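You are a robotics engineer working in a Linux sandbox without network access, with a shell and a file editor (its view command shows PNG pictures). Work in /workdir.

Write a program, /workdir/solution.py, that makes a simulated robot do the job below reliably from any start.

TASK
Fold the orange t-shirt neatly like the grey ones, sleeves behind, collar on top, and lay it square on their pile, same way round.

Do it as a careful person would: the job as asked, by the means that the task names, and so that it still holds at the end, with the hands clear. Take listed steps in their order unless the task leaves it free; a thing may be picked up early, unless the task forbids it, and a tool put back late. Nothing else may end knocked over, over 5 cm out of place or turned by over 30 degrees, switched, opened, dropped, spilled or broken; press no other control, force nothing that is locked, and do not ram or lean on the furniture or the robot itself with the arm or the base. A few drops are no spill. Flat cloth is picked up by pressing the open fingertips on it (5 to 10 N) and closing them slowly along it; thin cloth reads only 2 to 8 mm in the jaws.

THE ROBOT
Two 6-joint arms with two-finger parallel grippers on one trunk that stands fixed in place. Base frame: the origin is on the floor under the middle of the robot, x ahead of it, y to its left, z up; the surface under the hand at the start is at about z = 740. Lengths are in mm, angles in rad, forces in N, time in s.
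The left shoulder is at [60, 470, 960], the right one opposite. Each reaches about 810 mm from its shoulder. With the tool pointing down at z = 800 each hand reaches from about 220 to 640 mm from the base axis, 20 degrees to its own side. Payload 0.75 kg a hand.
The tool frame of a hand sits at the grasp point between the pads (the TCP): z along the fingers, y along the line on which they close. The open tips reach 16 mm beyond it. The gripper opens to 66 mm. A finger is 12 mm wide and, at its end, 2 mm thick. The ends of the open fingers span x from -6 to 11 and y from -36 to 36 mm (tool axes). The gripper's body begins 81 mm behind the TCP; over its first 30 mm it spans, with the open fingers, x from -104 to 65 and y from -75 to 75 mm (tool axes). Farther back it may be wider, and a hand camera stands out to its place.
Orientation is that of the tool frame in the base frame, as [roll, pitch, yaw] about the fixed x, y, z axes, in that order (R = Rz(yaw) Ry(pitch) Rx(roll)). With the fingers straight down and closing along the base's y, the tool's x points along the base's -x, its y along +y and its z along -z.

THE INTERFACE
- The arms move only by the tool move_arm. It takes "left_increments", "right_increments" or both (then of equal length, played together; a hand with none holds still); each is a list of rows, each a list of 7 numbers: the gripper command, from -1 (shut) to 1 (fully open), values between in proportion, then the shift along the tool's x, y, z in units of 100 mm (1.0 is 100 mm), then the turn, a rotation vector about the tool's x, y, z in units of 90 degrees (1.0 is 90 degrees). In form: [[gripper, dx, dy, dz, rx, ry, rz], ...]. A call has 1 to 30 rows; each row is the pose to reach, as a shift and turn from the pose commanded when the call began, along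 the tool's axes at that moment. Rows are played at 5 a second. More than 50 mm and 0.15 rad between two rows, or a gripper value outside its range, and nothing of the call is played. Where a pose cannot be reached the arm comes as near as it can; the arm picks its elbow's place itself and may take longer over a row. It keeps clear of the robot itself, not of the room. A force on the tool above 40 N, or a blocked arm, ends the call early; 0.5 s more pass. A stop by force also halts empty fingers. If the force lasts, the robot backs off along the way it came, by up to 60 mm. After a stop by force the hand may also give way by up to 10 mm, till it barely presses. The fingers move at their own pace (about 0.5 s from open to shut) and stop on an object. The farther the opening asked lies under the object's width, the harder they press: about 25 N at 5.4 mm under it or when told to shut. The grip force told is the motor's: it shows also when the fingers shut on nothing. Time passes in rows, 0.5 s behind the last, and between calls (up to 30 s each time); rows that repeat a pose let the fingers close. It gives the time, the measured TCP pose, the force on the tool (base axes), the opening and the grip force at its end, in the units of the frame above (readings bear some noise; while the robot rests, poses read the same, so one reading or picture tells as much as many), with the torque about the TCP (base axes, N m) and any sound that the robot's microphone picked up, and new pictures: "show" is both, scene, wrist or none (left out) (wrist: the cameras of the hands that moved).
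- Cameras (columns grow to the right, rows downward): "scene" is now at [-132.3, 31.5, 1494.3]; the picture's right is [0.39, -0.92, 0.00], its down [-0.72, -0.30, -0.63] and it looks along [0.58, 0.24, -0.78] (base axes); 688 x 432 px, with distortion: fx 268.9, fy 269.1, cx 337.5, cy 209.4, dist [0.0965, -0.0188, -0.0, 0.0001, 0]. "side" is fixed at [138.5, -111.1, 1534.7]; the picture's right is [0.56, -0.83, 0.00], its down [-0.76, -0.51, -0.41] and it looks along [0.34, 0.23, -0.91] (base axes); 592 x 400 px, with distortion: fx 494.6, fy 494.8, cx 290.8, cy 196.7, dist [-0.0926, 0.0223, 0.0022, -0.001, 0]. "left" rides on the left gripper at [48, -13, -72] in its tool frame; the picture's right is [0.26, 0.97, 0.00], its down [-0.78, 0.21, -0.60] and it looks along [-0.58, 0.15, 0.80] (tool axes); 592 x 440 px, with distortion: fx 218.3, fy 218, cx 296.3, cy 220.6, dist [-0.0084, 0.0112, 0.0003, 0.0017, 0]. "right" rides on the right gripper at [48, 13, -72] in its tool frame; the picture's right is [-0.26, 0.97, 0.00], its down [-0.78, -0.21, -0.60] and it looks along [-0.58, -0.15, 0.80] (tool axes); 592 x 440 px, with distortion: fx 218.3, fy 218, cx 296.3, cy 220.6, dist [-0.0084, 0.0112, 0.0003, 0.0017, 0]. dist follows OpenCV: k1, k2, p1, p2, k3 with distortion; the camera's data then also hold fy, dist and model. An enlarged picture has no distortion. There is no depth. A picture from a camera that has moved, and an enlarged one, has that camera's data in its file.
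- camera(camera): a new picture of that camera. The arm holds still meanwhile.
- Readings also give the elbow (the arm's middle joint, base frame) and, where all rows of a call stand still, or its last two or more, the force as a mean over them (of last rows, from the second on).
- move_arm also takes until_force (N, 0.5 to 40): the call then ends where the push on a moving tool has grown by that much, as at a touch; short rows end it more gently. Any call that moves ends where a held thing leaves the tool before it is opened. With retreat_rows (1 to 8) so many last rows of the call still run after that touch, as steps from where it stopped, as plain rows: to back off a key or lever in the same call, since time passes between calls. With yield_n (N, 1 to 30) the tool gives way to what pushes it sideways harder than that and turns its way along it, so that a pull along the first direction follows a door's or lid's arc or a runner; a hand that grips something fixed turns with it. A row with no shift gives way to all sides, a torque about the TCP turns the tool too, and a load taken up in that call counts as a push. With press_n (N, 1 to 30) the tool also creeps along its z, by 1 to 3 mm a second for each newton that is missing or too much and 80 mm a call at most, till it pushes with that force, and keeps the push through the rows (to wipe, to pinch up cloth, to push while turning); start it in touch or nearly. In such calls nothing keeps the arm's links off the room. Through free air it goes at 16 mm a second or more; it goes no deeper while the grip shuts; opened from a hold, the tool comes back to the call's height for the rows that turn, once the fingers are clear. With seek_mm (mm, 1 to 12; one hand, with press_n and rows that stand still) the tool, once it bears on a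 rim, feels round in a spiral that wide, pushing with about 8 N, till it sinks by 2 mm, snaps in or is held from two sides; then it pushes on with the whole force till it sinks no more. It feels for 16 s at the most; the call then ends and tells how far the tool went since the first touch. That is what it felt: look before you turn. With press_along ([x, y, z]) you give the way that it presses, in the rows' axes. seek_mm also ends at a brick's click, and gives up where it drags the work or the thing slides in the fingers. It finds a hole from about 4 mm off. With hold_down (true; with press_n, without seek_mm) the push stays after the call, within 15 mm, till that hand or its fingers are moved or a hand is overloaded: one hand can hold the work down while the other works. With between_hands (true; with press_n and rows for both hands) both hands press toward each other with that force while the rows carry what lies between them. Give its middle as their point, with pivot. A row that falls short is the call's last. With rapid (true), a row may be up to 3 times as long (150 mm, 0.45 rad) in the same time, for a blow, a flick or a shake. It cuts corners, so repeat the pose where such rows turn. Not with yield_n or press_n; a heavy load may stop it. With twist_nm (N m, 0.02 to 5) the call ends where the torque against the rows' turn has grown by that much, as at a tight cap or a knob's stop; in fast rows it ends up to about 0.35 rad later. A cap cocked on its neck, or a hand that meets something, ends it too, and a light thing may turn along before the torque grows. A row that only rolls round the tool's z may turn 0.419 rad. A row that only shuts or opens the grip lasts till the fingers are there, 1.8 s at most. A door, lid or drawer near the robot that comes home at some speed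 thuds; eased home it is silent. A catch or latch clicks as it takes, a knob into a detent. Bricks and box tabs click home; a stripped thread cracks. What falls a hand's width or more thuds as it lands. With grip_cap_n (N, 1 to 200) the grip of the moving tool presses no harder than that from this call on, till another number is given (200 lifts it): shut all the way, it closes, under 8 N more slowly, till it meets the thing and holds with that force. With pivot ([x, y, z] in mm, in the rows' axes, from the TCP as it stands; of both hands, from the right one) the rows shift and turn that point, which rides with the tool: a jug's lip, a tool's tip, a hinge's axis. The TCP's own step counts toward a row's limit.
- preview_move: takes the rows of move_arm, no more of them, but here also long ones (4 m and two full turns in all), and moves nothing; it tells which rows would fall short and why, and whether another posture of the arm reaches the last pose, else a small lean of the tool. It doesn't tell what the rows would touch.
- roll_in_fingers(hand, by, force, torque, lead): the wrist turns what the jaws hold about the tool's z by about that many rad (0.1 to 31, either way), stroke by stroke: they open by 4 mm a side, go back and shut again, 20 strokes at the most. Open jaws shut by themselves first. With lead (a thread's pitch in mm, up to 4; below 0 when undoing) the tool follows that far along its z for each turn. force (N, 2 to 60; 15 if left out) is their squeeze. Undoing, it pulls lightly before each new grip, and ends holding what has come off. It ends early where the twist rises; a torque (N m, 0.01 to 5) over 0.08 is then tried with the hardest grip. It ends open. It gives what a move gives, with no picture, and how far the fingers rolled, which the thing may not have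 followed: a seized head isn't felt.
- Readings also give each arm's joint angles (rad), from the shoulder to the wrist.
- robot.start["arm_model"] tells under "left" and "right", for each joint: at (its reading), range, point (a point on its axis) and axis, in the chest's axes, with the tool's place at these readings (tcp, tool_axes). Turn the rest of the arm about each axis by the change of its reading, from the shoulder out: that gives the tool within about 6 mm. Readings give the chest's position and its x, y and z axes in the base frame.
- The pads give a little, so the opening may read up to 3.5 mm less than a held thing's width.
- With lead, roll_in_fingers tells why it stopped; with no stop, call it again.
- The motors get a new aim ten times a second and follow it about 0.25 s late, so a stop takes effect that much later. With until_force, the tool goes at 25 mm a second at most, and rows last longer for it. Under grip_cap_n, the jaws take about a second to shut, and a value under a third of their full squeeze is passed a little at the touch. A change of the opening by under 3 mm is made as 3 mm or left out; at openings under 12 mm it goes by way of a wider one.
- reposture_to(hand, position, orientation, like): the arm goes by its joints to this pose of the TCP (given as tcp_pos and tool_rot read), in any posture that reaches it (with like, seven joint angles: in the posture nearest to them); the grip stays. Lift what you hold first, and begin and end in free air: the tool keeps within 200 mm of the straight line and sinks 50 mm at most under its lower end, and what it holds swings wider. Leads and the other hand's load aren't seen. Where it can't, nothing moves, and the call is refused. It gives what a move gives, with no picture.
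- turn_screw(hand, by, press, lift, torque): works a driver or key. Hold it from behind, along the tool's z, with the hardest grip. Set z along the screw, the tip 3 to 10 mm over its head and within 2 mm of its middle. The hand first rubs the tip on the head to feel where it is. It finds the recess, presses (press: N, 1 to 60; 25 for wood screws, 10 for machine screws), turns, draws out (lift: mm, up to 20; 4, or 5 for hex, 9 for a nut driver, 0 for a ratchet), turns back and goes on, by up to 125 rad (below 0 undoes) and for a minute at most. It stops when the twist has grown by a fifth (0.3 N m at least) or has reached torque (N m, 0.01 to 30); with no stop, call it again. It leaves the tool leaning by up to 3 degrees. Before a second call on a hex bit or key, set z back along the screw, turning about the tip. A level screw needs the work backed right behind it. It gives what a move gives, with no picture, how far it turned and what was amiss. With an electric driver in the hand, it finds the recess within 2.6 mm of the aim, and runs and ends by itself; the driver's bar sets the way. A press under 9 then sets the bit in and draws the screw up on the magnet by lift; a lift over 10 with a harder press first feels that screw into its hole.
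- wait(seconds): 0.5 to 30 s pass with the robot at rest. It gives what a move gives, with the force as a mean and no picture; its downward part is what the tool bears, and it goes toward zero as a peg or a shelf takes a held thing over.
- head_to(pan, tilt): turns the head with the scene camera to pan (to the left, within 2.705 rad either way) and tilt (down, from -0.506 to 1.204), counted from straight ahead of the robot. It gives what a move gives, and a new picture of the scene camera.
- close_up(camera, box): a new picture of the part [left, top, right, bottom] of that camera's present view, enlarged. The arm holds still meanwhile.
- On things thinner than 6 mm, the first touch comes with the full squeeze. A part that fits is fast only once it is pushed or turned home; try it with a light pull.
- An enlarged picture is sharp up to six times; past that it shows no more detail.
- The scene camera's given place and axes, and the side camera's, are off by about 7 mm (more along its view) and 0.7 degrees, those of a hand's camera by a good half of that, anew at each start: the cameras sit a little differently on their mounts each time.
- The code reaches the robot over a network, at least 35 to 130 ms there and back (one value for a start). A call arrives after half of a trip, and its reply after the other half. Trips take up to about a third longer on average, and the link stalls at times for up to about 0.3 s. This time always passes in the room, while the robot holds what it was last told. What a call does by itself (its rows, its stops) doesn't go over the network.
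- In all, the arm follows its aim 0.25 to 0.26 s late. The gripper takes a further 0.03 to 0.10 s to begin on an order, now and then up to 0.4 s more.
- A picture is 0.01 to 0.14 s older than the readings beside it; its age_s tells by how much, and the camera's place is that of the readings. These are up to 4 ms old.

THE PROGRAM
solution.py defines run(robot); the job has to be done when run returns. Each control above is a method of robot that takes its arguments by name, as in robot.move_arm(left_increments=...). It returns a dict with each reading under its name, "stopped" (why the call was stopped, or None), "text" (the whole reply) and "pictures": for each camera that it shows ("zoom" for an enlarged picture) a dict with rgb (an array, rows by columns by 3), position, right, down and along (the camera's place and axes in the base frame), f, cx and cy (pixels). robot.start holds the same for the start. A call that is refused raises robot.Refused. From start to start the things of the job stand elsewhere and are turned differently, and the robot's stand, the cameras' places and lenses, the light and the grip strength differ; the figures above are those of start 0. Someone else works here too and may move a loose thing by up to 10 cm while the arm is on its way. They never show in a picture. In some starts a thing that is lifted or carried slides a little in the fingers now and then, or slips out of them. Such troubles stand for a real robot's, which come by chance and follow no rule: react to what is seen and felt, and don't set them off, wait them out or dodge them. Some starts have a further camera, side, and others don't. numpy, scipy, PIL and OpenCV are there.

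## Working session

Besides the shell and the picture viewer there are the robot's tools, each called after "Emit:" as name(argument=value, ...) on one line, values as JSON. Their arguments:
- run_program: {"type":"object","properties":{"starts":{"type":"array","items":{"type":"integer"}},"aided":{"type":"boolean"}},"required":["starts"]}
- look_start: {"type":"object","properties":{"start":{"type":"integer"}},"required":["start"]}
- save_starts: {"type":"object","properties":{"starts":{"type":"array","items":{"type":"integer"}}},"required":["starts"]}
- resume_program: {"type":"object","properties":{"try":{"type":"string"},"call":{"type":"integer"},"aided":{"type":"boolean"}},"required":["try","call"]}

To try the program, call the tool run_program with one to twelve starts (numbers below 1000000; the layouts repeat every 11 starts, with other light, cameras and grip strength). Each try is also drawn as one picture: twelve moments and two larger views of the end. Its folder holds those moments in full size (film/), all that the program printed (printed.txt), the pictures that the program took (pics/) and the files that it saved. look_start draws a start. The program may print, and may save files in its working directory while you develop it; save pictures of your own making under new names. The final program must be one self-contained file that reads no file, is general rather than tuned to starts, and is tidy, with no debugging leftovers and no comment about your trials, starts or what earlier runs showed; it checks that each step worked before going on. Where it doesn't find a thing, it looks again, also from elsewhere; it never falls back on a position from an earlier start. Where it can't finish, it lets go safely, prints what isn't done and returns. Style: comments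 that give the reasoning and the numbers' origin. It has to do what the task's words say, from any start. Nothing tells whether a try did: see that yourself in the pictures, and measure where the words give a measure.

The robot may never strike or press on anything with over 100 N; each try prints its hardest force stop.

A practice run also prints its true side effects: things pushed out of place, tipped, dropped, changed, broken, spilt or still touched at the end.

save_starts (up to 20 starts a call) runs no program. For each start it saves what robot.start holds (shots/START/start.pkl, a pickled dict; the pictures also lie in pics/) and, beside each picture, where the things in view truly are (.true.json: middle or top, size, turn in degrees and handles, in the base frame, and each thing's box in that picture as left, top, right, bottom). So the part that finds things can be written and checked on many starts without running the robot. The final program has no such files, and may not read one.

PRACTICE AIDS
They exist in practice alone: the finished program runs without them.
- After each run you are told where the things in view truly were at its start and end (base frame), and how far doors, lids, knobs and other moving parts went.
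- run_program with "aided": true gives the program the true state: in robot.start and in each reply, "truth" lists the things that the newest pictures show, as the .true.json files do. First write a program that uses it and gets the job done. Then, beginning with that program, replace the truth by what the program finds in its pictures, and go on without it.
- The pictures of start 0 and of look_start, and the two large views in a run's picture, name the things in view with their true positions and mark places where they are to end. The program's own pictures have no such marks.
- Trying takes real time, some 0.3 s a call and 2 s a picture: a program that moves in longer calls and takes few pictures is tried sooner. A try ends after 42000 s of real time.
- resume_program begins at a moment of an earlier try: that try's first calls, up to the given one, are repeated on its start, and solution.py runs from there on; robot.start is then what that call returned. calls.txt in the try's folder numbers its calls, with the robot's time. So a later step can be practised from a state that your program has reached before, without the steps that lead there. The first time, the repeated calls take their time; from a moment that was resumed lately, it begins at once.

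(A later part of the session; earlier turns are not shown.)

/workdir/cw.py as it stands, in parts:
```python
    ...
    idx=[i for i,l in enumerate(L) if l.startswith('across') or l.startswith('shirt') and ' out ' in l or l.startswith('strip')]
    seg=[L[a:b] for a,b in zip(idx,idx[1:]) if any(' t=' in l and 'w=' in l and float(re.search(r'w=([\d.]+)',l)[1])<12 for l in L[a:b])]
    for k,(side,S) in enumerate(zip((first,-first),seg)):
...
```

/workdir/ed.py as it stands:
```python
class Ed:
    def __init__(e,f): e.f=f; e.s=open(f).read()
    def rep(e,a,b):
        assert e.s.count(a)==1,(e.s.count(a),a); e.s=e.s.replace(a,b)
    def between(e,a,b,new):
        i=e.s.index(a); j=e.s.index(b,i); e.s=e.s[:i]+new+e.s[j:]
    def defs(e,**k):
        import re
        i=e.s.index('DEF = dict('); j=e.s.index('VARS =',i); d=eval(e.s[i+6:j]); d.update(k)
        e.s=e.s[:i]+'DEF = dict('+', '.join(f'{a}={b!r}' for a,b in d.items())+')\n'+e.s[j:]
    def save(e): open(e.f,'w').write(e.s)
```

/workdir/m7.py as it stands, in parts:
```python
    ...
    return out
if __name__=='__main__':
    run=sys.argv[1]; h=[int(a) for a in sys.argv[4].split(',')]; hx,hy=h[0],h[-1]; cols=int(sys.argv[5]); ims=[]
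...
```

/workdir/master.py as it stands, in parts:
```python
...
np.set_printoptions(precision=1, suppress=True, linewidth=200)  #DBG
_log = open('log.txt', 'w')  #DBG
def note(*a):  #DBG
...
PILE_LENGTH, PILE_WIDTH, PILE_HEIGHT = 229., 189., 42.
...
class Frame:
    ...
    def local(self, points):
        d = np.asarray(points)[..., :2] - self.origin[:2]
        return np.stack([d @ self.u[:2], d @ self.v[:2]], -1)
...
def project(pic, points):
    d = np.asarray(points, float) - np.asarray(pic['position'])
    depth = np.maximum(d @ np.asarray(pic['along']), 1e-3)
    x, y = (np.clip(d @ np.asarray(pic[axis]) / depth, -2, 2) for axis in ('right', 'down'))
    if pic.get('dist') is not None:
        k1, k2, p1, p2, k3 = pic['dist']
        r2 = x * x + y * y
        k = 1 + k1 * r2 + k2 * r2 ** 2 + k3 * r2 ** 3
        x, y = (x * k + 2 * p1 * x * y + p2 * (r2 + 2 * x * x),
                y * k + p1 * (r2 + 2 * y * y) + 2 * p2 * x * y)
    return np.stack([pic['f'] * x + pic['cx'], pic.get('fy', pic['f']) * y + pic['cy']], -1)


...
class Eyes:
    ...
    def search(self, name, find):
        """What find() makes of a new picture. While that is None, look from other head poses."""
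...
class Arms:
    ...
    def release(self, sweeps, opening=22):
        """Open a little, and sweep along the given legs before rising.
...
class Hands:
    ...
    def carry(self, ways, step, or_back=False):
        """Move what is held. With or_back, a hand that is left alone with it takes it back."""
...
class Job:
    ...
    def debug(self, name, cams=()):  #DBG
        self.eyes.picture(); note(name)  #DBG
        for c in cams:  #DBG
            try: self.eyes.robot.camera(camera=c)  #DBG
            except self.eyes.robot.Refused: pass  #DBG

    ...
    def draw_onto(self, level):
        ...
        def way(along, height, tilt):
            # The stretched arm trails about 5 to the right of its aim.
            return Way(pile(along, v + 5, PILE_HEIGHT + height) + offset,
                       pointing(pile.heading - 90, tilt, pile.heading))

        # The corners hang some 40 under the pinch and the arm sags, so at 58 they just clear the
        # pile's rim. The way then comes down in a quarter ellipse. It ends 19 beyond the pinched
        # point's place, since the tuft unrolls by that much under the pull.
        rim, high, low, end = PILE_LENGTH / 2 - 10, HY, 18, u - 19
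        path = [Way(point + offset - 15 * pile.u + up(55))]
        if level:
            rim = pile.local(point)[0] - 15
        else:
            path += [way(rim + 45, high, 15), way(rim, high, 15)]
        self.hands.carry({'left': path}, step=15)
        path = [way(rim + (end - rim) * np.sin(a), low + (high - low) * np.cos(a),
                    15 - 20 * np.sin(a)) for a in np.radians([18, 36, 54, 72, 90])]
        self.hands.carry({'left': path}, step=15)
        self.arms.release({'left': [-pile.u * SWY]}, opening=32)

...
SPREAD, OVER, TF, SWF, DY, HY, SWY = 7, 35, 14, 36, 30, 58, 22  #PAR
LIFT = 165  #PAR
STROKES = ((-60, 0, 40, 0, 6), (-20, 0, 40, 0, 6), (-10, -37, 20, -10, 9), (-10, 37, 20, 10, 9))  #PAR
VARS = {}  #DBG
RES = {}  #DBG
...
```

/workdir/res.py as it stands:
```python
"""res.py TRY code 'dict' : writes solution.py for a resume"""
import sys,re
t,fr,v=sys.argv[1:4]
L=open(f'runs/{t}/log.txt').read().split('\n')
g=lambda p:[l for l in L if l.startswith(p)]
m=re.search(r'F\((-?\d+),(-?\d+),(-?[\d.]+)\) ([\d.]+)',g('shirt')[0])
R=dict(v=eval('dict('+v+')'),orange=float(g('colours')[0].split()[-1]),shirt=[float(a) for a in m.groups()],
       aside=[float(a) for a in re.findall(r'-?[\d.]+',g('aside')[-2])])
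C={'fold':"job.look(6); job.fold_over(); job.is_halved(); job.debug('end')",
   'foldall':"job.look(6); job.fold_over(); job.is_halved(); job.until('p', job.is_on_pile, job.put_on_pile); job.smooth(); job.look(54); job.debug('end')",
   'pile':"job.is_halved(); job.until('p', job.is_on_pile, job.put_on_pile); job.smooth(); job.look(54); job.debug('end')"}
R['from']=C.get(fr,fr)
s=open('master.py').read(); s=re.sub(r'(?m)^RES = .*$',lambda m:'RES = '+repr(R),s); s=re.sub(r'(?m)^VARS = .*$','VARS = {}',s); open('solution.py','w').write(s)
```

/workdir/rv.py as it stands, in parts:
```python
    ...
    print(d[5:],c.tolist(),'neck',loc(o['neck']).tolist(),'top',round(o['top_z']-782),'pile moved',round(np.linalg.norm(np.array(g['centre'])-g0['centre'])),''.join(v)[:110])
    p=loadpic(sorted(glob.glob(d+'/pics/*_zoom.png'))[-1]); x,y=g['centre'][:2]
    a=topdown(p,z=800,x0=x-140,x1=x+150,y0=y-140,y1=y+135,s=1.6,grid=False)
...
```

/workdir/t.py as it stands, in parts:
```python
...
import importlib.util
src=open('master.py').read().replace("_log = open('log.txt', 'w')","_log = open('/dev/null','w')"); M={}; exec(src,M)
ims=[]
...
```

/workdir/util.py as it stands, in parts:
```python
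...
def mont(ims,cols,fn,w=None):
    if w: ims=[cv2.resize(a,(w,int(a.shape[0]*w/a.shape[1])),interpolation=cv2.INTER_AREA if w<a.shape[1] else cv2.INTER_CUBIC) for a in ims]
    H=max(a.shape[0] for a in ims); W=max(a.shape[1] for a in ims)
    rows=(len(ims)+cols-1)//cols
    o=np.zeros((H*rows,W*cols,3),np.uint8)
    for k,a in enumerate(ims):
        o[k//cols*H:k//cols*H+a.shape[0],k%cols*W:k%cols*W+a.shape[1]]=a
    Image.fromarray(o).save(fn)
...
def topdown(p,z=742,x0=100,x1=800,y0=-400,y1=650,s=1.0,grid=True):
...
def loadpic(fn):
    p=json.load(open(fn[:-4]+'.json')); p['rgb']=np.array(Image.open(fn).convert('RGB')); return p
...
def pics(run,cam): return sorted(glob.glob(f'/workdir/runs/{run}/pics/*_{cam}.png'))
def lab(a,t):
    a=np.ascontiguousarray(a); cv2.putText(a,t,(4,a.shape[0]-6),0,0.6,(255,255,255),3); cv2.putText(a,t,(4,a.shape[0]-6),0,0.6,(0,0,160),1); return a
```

```bash
cd /workdir; cat > e.py <<'E'
from ed import Ed
e=Ed('master.py')
e.between("        path = [way(rim + (end - rim) * np.sin(a)","        self.arms.release({'left': [-pile.u * SWY]}",'''        path = [way(rim + (end - rim) * share, height, 15 - 20 * share) for share, height in PROFILE]
        if STAGED:  #DBG
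            for w in path[:-1]: self.hands.carry({'left': [w]}, step=15); self.debug('stage')  #DBG
            path = path[-1:]  #DBG
        self.hands.carry({'left': path}, step=15)
''')
e.rep("LIFT = 165  #PAR","LIFT = 165  #PAR\nPROFILE = ((0.31, 56), (0.59, 50), (0.81, 41), (0.95, 30), (1, 18))  #PAR\nSTAGED = 0  #DBG")
e.rep("rim, high, low, end = PILE_LENGTH / 2 - 10, HY, 18, u - 19","rim, high, end = PILE_LENGTH / 2 - 10, HY, u - 19")
e.save()
E
python e.py; sed -n '/^8[0-9] /p;/^9[0-9] /p' runs/034_start215/calls.txt | tr '\n' ';'; cat rot.py | head -30; sed -n 1,60p util.py | grep -E "^def "
```

```text
80 146.5 s move_arm;81 150.9 s move_arm;82 152.3 s move_arm;83 154.5 s move_arm;84 154.5 s close_up;85 158.7 s move_arm;86 158.7 s close_up;87 159.1 s camera;88 160.6 s move_arm;89 161.8 s move_arm;90 161.9 s camera;91 164.8 s move_arm;92 167.3 s move_arm;93 171.5 s move_arm;94 174.3 s move_arm;95 177.2 s move_arm;96 177.2 s close_up;97 180.1 s move_arm;98 182.6 s move_arm;99 184.6 s move_arm;import sys,re,glob,numpy as np
def order(c):
    c=np.array(c)[:,:2]; m=c.mean(0); return c[np.lexsort((c[:,1]>m[1],c[:,0]>m[0]))]
for run in sys.argv[1].split(','):
  for d in sorted(glob.glob(f'runs/{run}_start*')):
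    o=None; sh=None; G=[]; pin=None
    for l in open(d+'/log.txt'):
        if l.startswith('TRUTH orange'): o=eval(l[l.index('{'):])
        elif l.startswith('TRUTH'): G.append(eval(l[l.index('{'):]))
        elif l.startswith('shifted'): sh=(o,[list(map(float,m)) for m in re.findall(r'F\((-?\d+),(-?\d+),(-?[\d.]+)\)',l)],float(re.search(r'(\d+)x',l)[1]),max(G[-2:],key=lambda t:t['centre'][2]))
        elif l.startswith('   pinched at'): pin=list(map(float,l.split()[2:]))
    if not sh or not pin: continue
    o0,(fb,fp),L,g=sh
    a=np.radians(g['yaw']+90); R=np.array([[np.cos(a),np.sin(a)],[-np.sin(a),np.cos(a)]])
    loc=lambda p:((np.array(p)[...,:2]-g['centre'][:2])@R.T)
    c0=order(loc(o0['corners'])); c1=order(loc(o['corners']))
    hd=lambda c:np.degrees(np.arctan2(c[2:,1].mean()-c[:2,1].mean(),c[2:,0].mean()-c[:2,0].mean()))
    ne=lambda c:np.degrees(np.arctan2(c[0,0]-c[1,0],c[1,1]-c[0,1]))
    h=np.radians(fb[2]); P=loc(np.array(fb[:2])+np.array([np.cos(h),np.sin(h)])*(pin[0]-L/2)+np.array([-np.sin(h),np.cos(h)])*pin[1]); pe=loc(fp[:2])
    print(d[-3:],f"before: axis {hd(c0):5.1f} edge {ne(c0):5.1f} fit {fb[2]-fp[2]:5.1f} near_v {c0[:2,1].mean():4.0f} com_v {loc(o0['centre'])[1]:4.0f} pinch_v {P[1]:4.0f} (v {pin[1]:3.0f}, d {pin[0]:3.0f}) pile_err {pe.round()} | after: axis {hd(c1):5.1f} edge {ne(c1):5.1f} near_v {c1[:2,1].mean():4.0f} com_v {loc(o['centre'])[1]:4.0f} near_u {c1[:2,0].mean():4.0f}")
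def load(i): return pickle.load(open(f'/workdir/shots/{i}/start.pkl','rb'))
def truth(i): return json.load(open(f'/workdir/shots/{i}/pics/000_scene.true.json'))['things']
def mont(ims,cols,fn,w=None):
def project(p,P):
def topdown(p,z=742,x0=100,x1=800,y0=-400,y1=650,s=1.0,grid=True):
def loadpic(fn):
def pics(run,cam): return sorted(glob.glob(f'/workdir/runs/{run}/pics/*_{cam}.png'))
def lab(a,t):
```

```bash
cd /workdir; python rot.py 032,034 | cut -c1-175; cat > t.py <<'E'
import sys,re,glob
from util import *
ims=[]
for r in ['034_start208','032_start194','032_start205','032_start204','034_start214','034_start210','032_start201','034_start211']:
    f=pics(r,'left')[-1]; ims.append(lab(loadpic(f)['rgb'].copy(),r))
mont(ims,4,'tmp/a.png',w=490)
E
python t.py; python res.py 034_start215 "job.is_behind_pile(); job.draw_onto(0); job.is_on_pile(); job.debug('end')" 'STAGED=1'
```

```text
194 before: axis  -2.1 edge  -1.4 fit  -0.4 near_v   -8 com_v  -11 pinch_v  -16 (v  -3, d  28) pile_err [-6. -7.] | after: axis  -6.7 edge  -4.3 near_v    7 com_v   -5 near_u 
195 before: axis  -0.9 edge   3.4 fit   0.0 near_v   -5 com_v   -5 pinch_v  -10 (v  -3, d  26) pile_err [-7. -8.] | after: axis  -0.6 edge   2.4 near_v   -7 com_v   -7 near_u 
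196 before: axis  -3.4 edge  -1.1 fit  -0.1 near_v    2 com_v   -4 pinch_v   -4 (v  -1, d  29) pile_err [-7. -3.] | after: axis   0.2 edge   2.4 near_v   -1 com_v   -3 near_u 
197 before: axis   1.8 edge   2.8 fit   2.8 near_v    0 com_v    3 pinch_v   -3 (v  -2, d  26) pile_err [-5. -4.] | after: axis  -0.0 edge  -0.7 near_v   -0 com_v    0 near_u 
198 before: axis  -2.4 edge  -0.4 fit   0.7 near_v  -12 com_v  -17 pinch_v  -15 (v  -1, d  32) pile_err [-7. -7.] | after: axis  -2.5 edge  -2.4 near_v   -6 com_v  -12 near_u 
199 before: axis   0.4 edge   0.4 fit   0.1 near_v  -11 com_v   -8 pinch_v   -0 (v  -1, d  34) pile_err [-4. -2.] | after: axis   0.1 edge  -1.8 near_v   -4 com_v   -3 near_u 
200 before: axis   3.5 edge   1.0 fit   2.8 near_v   -9 com_v   -1 pinch_v   -3 (v  -3, d  31) pile_err [-2.  0.] | after: axis   0.4 edge   1.7 near_v    5 com_v   14 near_u 
201 before: axis  -0.9 edge  -2.8 fit  -1.6 near_v    3 com_v    3 pinch_v    8 (v  -3, d  24) pile_err [-10.   0.] | after: axis   3.6 edge   3.8 near_v   -5 com_v    3 near_
202 before: axis   0.6 edge   0.3 fit   2.0 near_v  -11 com_v  -11 pinch_v  -26 (v  -3, d  28) pile_err [ -4. -11.] | after: axis  -3.8 edge  -2.4 near_v    5 com_v    4 near_
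203 before: axis  -1.3 edge   1.9 fit  -1.0 near_v    2 com_v   -2 pinch_v    3 (v  -2, d  26) pile_err [-15.  -0.] | after: axis   1.0 edge   3.8 near_v    0 com_v   -1 near_
204 before: axis   0.5 edge   0.1 fit  -0.2 near_v    2 com_v   -2 pinch_v    4 (v  -1, d  32) pile_err [-15.  -2.] | after: axis  -4.5 edge  -1.3 near_v   -1 com_v   -9 near_
205 before: axis   4.0 edge   0.0 fit   4.1 near_v  -21 com_v  -15 pinch_v  -24 (v  -3, d  25) pile_err [-6. -4.] | after: axis  -5.7 edge  -7.3 near_v   13 com_v    2 near_u 
206 before: axis   0.2 edge   1.5 fit   1.4 near_v   -5 com_v   -5 pinch_v  -12 (v  -3, d  29) pile_err [-6. -7.] | after: axis   0.2 edge   1.6 near_v    0 com_v    0 near_u 
207 before: axis  -2.0 edge  -4.0 fit  -3.9 near_v   -2 com_v   -5 pinch_v    1 (v  -1, d  31) pile_err [-1. -3.] | after: axis   0.1 edge  -2.4 near_v   -6 com_v   -8 near_u 
208 before: axis   1.2 edge  -0.0 fit   0.6 near_v   -9 com_v   -5 pinch_v  -13 (v  -2, d  33) pile_err [-0. -3.] | after: axis  -6.9 edge  -8.3 near_v    5 com_v   -4 near_u 
209 before: axis  -0.8 edge  -1.2 fit  -0.1 near_v   -0 com_v   -6 pinch_v   -3 (v  -3, d  30) pile_err [-12.  -2.] | after: axis   0.5 edge  -1.4 near_v   -7 com_v  -13 near_
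210 before: axis   1.1 edge   0.7 fit   0.3 near_v   -2 com_v   -1 pinch_v    4 (v  -0, d  32) pile_err [-9. -1.] | after: axis   4.3 edge   5.6 near_v    0 com_v    7 near_u 
211 before: axis   2.5 edge   5.1 fit   3.2 near_v   -5 com_v   -3 pinch_v  -11 (v  -3, d  27) pile_err [-5. -5.] | after: axis   2.7 edge   3.8 near_v   -6 com_v   -3 near_u 
212 before: axis  -0.4 edge  -1.7 fit   0.4 near_v    6 com_v    5 pinch_v    7 (v  -2, d  31) pile_err [0. 2.] | after: axis  -4.3 edge  -4.1 near_v    5 com_v   -2 near_u -1
213 before: axis   1.3 edge   0.9 fit   2.3 near_v   -9 com_v  -11 pinch_v  -20 (v  -3, d  30) pile_err [ -4. -10.] | after: axis   2.4 edge   1.5 near_v   -2 com_v   -3 near_
214 before: axis   1.5 edge  -1.4 fit  -0.6 near_v  -16 com_v  -14 pinch_v   -7 (v  -3, d  32) pile_err [6. 5.] | after: axis   5.4 edge   2.9 near_v   -3 com_v    8 near_u -1
215 before: axis  -0.2 edge  -3.1 fit  -2.2 near_v   -1 com_v   -3 pinch_v    6 (v  -1, d  31) pile_err [-10.   1.] | after: axis   3.3 edge  -1.0 near_v    1 com_v    5 near_
216 before: axis   0.4 edge   0.3 fit  -0.2 near_v   -8 com_v  -10 pinch_v   -9 (v  -3, d  31) pile_err [2. 1.] | after: axis   0.3 edge   0.8 near_v   11 com_v   10 near_u  -
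220 before: axis   0.9 edge  -0.7 fit  -1.8 near_v   -6 com_v   -6 pinch_v   -3 (v  -3, d  32) pile_err [-10.  -0.] | after: axis   5.0 edge   3.6 near_v   -7 com_v   -1 near_
```

View /workdir/tmp/a.png

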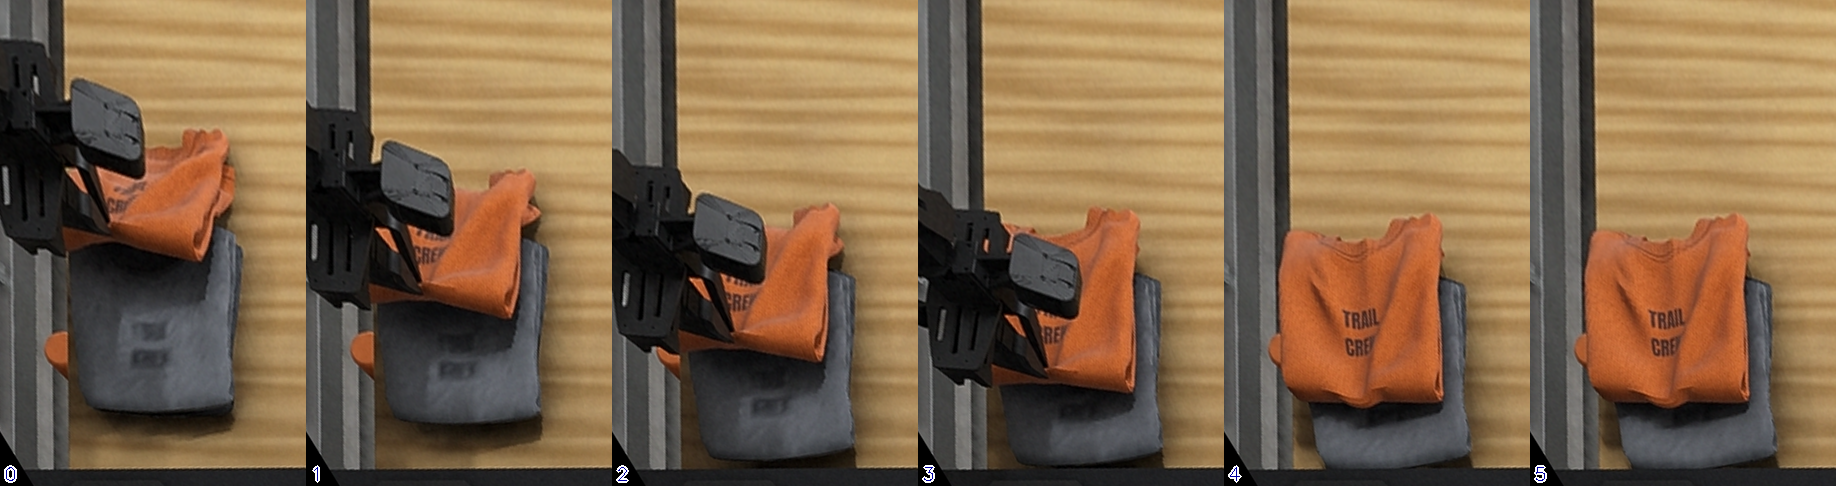

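Emit:
resume_program(try="034_start215", call=83, aided=true)

```text
start 215: the program ran to its end; ended at 181 s after 23 calls; force stops 0; side effects: none; picture: runs/035_start215/film.png
truly, at the start (base frame, mm): orange t-shirt middle [444.0, 75.0, 742.0], its own corners (two of the hem, then the upper outer ends) [[204.0, -80.0, 742.0], [221.0, 253.0, 742.0], [572.0, 321.0, 743.0], [546.0, -183.0, 743.0]], the middle of its top edge [647.0, 64.0, 742.0], 100% lying open; folded grey t-shirt middle [385.0, 475.0, 771.0], turned -89.0 degrees; folded grey t-shirt middle [395.0, 479.0, 750.0], turned -91.0 degrees
truly, at the end (base frame, mm): orange t-shirt middle [370.0, 478.0, 792.0], its own corners (two of the hem, then the upper outer ends) [[446.0, 503.0, 778.0], [448.0, 473.0, 779.0], [405.0, 524.0, 792.0], [411.0, 426.0, 797.0]], the middle of its top edge [465.0, 481.0, 763.0], 24% lying open; folded grey t-shirt middle [319.0, 468.0, 771.0], turned -84.0 degrees; folded grey t-shirt middle [347.0, 478.0, 750.0], turned -87.0 degrees
```

```bash
cd /workdir; grep -E "^(draw_onto|pinch|stage|placed|TRUTH folded)" runs/035_start215/log.txt | cut -c1-110; python - <<'E'
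from util import *
ims=[lab(topdown(loadpic(f),z=790,x0=180,x1=720,y0=300,y1=640,s=0.9,grid=False),str(i)) for i,f in enumerate(pics('035_start215','zoom')[2:8])]
mont(ims,6,'tmp/a.png')
E
```

```text
TRUTH folded grey {'centre': [385.0, 475.0, 771.0], 'yaw': -89.0}
TRUTH folded grey {'centre': [395.0, 479.0, 750.0], 'yaw': -91.0}
TRUTH folded grey {'centre': [395.0, 479.0, 750.0], 'yaw': -91.0}
TRUTH folded grey {'centre': [385.0, 475.0, 771.0], 'yaw': -89.0}
pinch      t=165.9 l p=[577.9 484.5 770.1] e=[ -4.3  -1.9 -13.1] tilt=8 F=[ 2.   0.5 -3.7] w=4.4 ff=5.9
draw_onto  t=168.3 l p=[482.7 481.6 835.5] e=[ 0.4 -0.9 -5.5] tilt=14 F=[ 6.6  0.7 -2.2] w=4.4 ff=5.9
draw_onto  t=169.9 l p=[420.3 479.7 835.9] e=[ 2.7 -1.3 -3.1] tilt=9 F=[ 6.1  0.2 -2.5] w=4.4 ff=5.5
TRUTH folded grey {'centre': [385.0, 475.0, 771.0], 'yaw': -89.0}
TRUTH folded grey {'centre': [395.0, 479.0, 750.0], 'yaw': -91.0}
stage
draw_onto  t=171.3 l p=[363.  478.2 830.9] e=[ 3.8 -1.4 -2.1] tilt=4 F=[ 3.5  0.  -3. ] w=4.4 ff=5.7
TRUTH folded grey {'centre': [371.0, 475.0, 771.0], 'yaw': -88.0}
TRUTH folded grey {'centre': [394.0, 479.0, 750.0], 'yaw': -91.0}
stage
draw_onto  t=172.7 l p=[317.7 477.  823.6] e=[ 4.3 -1.6 -0.4] tilt=1 F=[ 5.2 -0.5 -2.5] w=4.4 ff=5.6
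TRUTH folded grey {'centre': [330.0, 470.0, 771.0], 'yaw': -86.0}
TRUTH folded grey {'centre': [357.0, 477.0, 750.0], 'yaw': -89.0}
stage
draw_onto  t=173.9 l p=[286.8 476.4 812.7] e=[ 2.6 -1.4 -0.3] tilt=4 F=[ 5.9  0.4 -2.8] w=4.4 ff=5.8
TRUTH folded grey {'centre': [325.0, 469.0, 771.0], 'yaw': -85.0}
TRUTH folded grey {'centre': [353.0, 477.0, 750.0], 'yaw': -88.0}
stage
draw_onto  t=174.9 l p=[278.7 476.9 804.4] e=[ 4.9 -0.7  3.4] tilt=4 F=[ 1.7 -0.4  2.6] w=4.4 ff=5.7
TRUTH folded grey {'centre': [319.0, 468.0, 771.0], 'yaw': -84.0}
TRUTH folded grey {'centre': [347.0, 478.0, 750.0], 'yaw': -87.0}
placed F(363,483,0.5) 207x180 [-12.5   7. ] -0.8305660895867715
TRUTH folded grey {'centre': [319.0, 468.0, 771.0], 'yaw': -84.0}
TRUTH folded grey {'centre': [347.0, 478.0, 750.0], 'yaw': -87.0}
```

View /workdir/tmp/a.png

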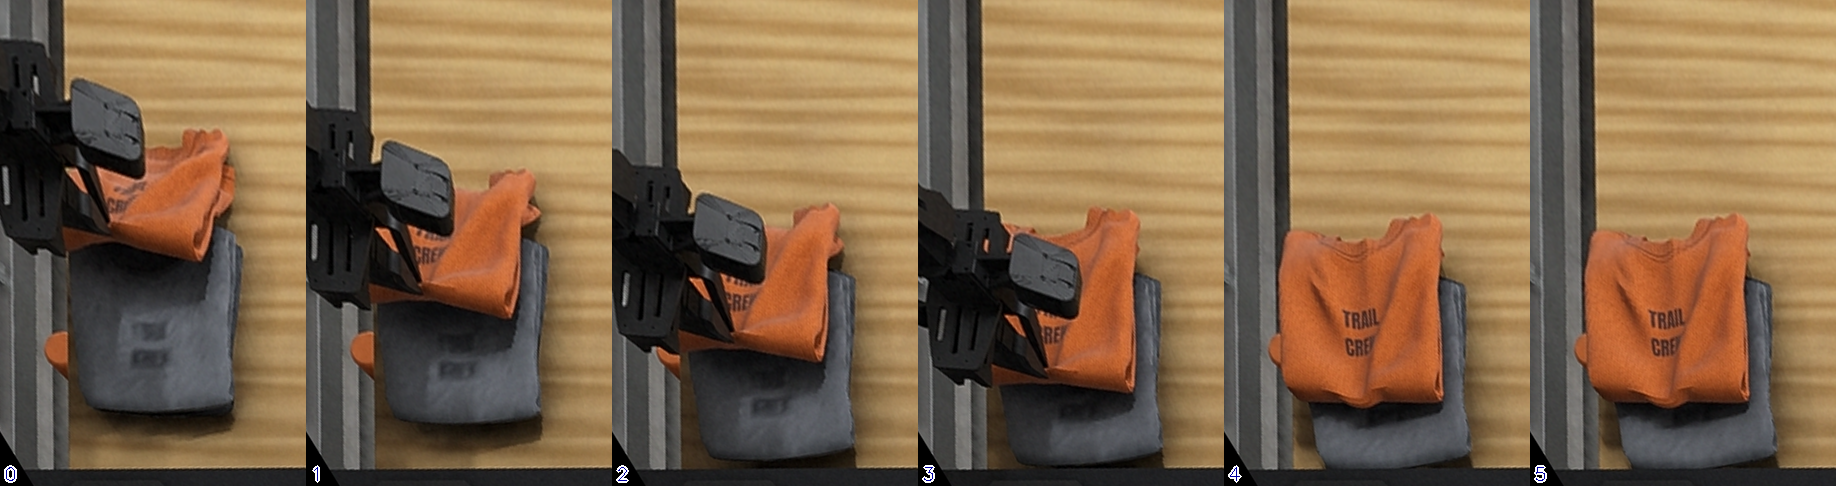

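```bash
cd /workdir; python res.py 034_start215 "job.is_behind_pile(); job.draw_onto(0); job.is_on_pile(); job.debug('end')" 'PROFILE=((0.2,68),(0.4,82),(0.6,88),(0.78,74),(0.92,45),(1,18))'
```

```text
(no output)
```

Emit:
resume_program(try="034_start215", call=83, aided=true)

```text
start 215: the program ran to its end; ended at 179 s after 15 calls; force stops 0; side effects: none; picture: runs/036_start215/film.png
truly, at the start (base frame, mm): orange t-shirt middle [444.0, 75.0, 742.0], its own corners (two of the hem, then the upper outer ends) [[204.0, -80.0, 742.0], [221.0, 253.0, 742.0], [572.0, 321.0, 743.0], [546.0, -183.0, 743.0]], the middle of its top edge [647.0, 64.0, 742.0], 100% lying open; folded grey t-shirt middle [385.0, 475.0, 771.0], turned -89.0 degrees; folded grey t-shirt middle [395.0, 479.0, 750.0], turned -91.0 degrees
truly, at the end (base frame, mm): orange t-shirt middle [369.0, 479.0, 794.0], its own corners (two of the hem, then the upper outer ends) [[446.0, 503.0, 790.0], [448.0, 475.0, 790.0], [402.0, 525.0, 791.0], [411.0, 427.0, 797.0]], the middle of its top edge [478.0, 485.0, 784.0], 25% lying open; folded grey t-shirt middle [385.0, 475.0, 771.0], turned -89.0 degrees; folded grey t-shirt middle [395.0, 479.0, 750.0], turned -91.0 degrees
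```

```bash
cd /workdir; python res.py 034_start215 "job.is_behind_pile(); job.draw_onto(0); job.is_on_pile(); job.debug('end')" 'PROFILE=((0.2,62),(0.35,80),(0.5,105),(0.65,105),(0.8,80),(0.92,48),(1,18))'
```

```text
(no output)
```

Emit:
resume_program(try="034_start215", call=83, aided=true)

```text
start 215: the program ran to its end; ended at 179 s after 15 calls; force stops 0; side effects: none; picture: runs/037_start215/film.png
truly, at the start (base frame, mm): orange t-shirt middle [444.0, 75.0, 742.0], its own corners (two of the hem, then the upper outer ends) [[204.0, -80.0, 742.0], [221.0, 253.0, 742.0], [572.0, 321.0, 743.0], [546.0, -183.0, 743.0]], the middle of its top edge [647.0, 64.0, 742.0], 100% lying open; folded grey t-shirt middle [385.0, 475.0, 771.0], turned -89.0 degrees; folded grey t-shirt middle [395.0, 479.0, 750.0], turned -91.0 degrees
truly, at the end (base frame, mm): orange t-shirt middle [370.0, 480.0, 794.0], its own corners (two of the hem, then the upper outer ends) [[446.0, 505.0, 790.0], [448.0, 477.0, 790.0], [403.0, 526.0, 791.0], [413.0, 429.0, 797.0]], the middle of its top edge [479.0, 486.0, 785.0], 25% lying open; folded grey t-shirt middle [385.0, 475.0, 771.0], turned -89.0 degrees; folded grey t-shirt middle [395.0, 479.0, 750.0], turned -91.0 degrees
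```

```bash
cd /workdir; python rv.py 035 036 037
```

```text
035_start215 [[-52, -68], [-37, 86], [151, -86], [155, 86]] neck [147, -2] top 38 pile moved 66 {'STAGED': 1}
036_start215 [[-113, -78], [-115, 78], [96, -76], [82, 97]] neck [93, 8] top 38 pile moved 0 {'PROFILE': ((0.2, 68), (0.4, 82), (0.6, 88), (0.78, 74), (0.92, 45), (1, 18))}
037_start215 [[-112, -78], [-115, 79], [98, -74], [84, 98]] neck [94, 9] top 38 pile moved 0 {'PROFILE': ((0.2, 62), (0.35, 80), (0.5, 105), (0.65, 105), (0.8, 80), (0.92, 48), (1, 18))}
```

View /workdir/tmp/a.png

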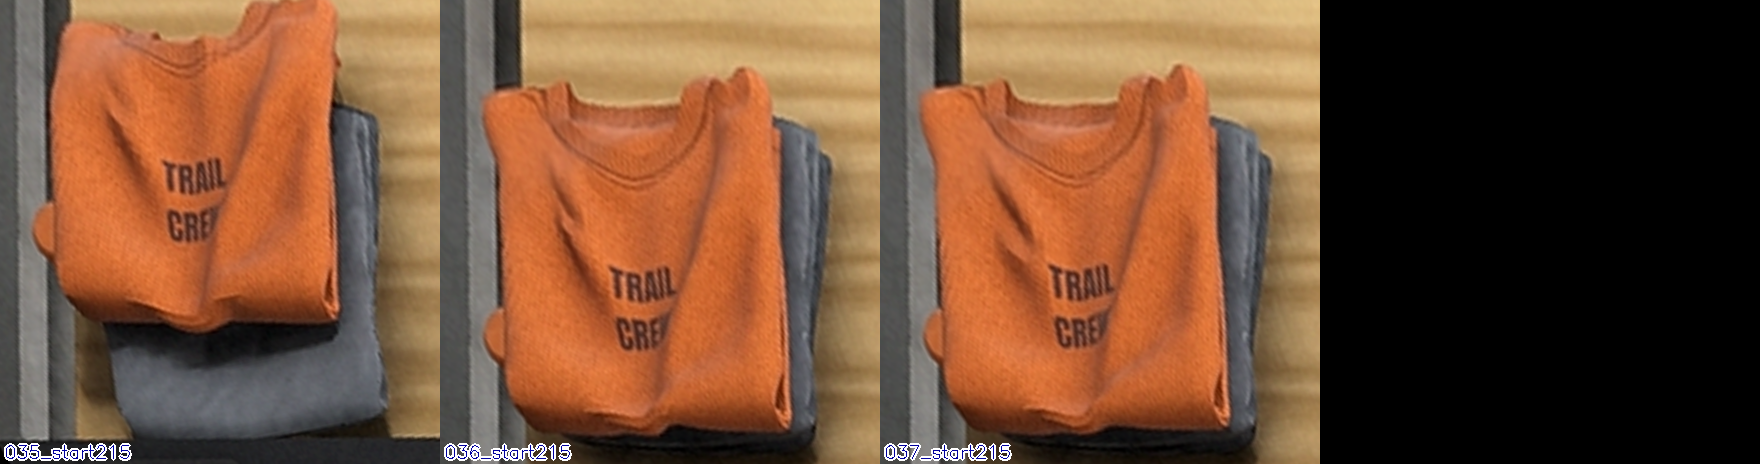

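```bash
cd /workdir; sed -i 's/^PROFILE = .*/PROFILE = ((0.2, 66), (0.4, 86), (0.6, 96), (0.78, 78), (0.92, 46), (1, 18))  #PAR/' master.py; cat > hv.py <<'E'
import sys,re,glob
from util import *
src=open('master.py').read().replace("_log = open('log.txt', 'w')","_log = open('/dev/null','w')"); M={}; exec(src,M)
num=lambda s:np.array([float(a) for a in re.findall(r'-?\d+\.?\d*',s)])
def data(d):
    L=open(d+'/log.txt').read().split('\n'); Z=sorted(glob.glob(d+'/pics/*_zoom.png')); k=-1; o={}; T=None
    for i,l in enumerate(L):
        if l.startswith('ZOOM'): k+=1
        if l.startswith('colours'): o['orange']=float(l.split()[-1])
        if l.startswith('shirt') and 'along' not in o:
            x,y,h,s=num(l)[:4]; o['along']=(np.array(loadpic(Z[k])['position'])-M['Frame']((x,y),h)(225*s,0))*(1/s-1)
        if l.startswith('aside'): aside=num(l)
        if l.startswith('TRUTH o'): T=eval(l[l.index('{'):])
        if l.startswith('shifted'):
            n=num(l); o.update(k=k,aside=aside,box=M['Frame'](n[:2],n[2]),L=n[3],W=n[4],pile=M['Frame'](n[5:7],n[7]),T0=T,i=i)
        if l.startswith('placed') and 'T1' not in o: o['T1']=T; o['fit1']=num(l)[-1]
    P=[l for l in L[o['i']:] if ' t=' in l]; o['hover']=num(P[0].split('p=')[1])[:3]
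    j=next(i for i,l in enumerate(P) if float(re.search(r'w=([\d.]+)',l)[1])<12); o['touch']=num(P[j-1].split('p=')[1])[:3]
    cor=lambda p:dict(p,position=np.array(p['position'])+o['along']+o['aside'])
    o['before'],o['at']=cor(loadpic(Z[o['k']])),cor(loadpic(Z[o['k']+1]))
    def order(c):
        c=np.array(c)[:,:2]; m=c.mean(0); return c[np.lexsort((c[:,1]>m[1],c[:,0]>m[0]))]
    c=order(o['pile'].local(np.array(o['T1']['corners'])))
    o['rot']=0.5*(np.degrees(np.arctan2(c[2:,1].mean()-c[:2,1].mean(),c[2:,0].mean()-c[:2,0].mean()))+np.degrees(np.arctan2(c[0,0]-c[1,0],c[1,1]-c[0,1])))
    return o
if __name__=='__main__':
    ims=[]
    for r in ['034_start208','032_start194','032_start205','032_start204','034_start214','034_start210','032_start201','034_start211']:
        o=data('runs/'+r); x,y,z=o['hover']
        a=topdown(o['at'],z=z,x0=x-90,x1=x+150,y0=y-130,y1=y+110,s=2,grid=False); a=np.ascontiguousarray(a)
        for du in (-27,27): cv2.circle(a,(220,300-2*du),3,(0,255,255),-1)
        ims.append(lab(a,r[4:]+f" {o['rot']:.0f}"))
    mont(ims,4,'tmp/a.png')
E
python hv.py
```

```text
(no output)
```

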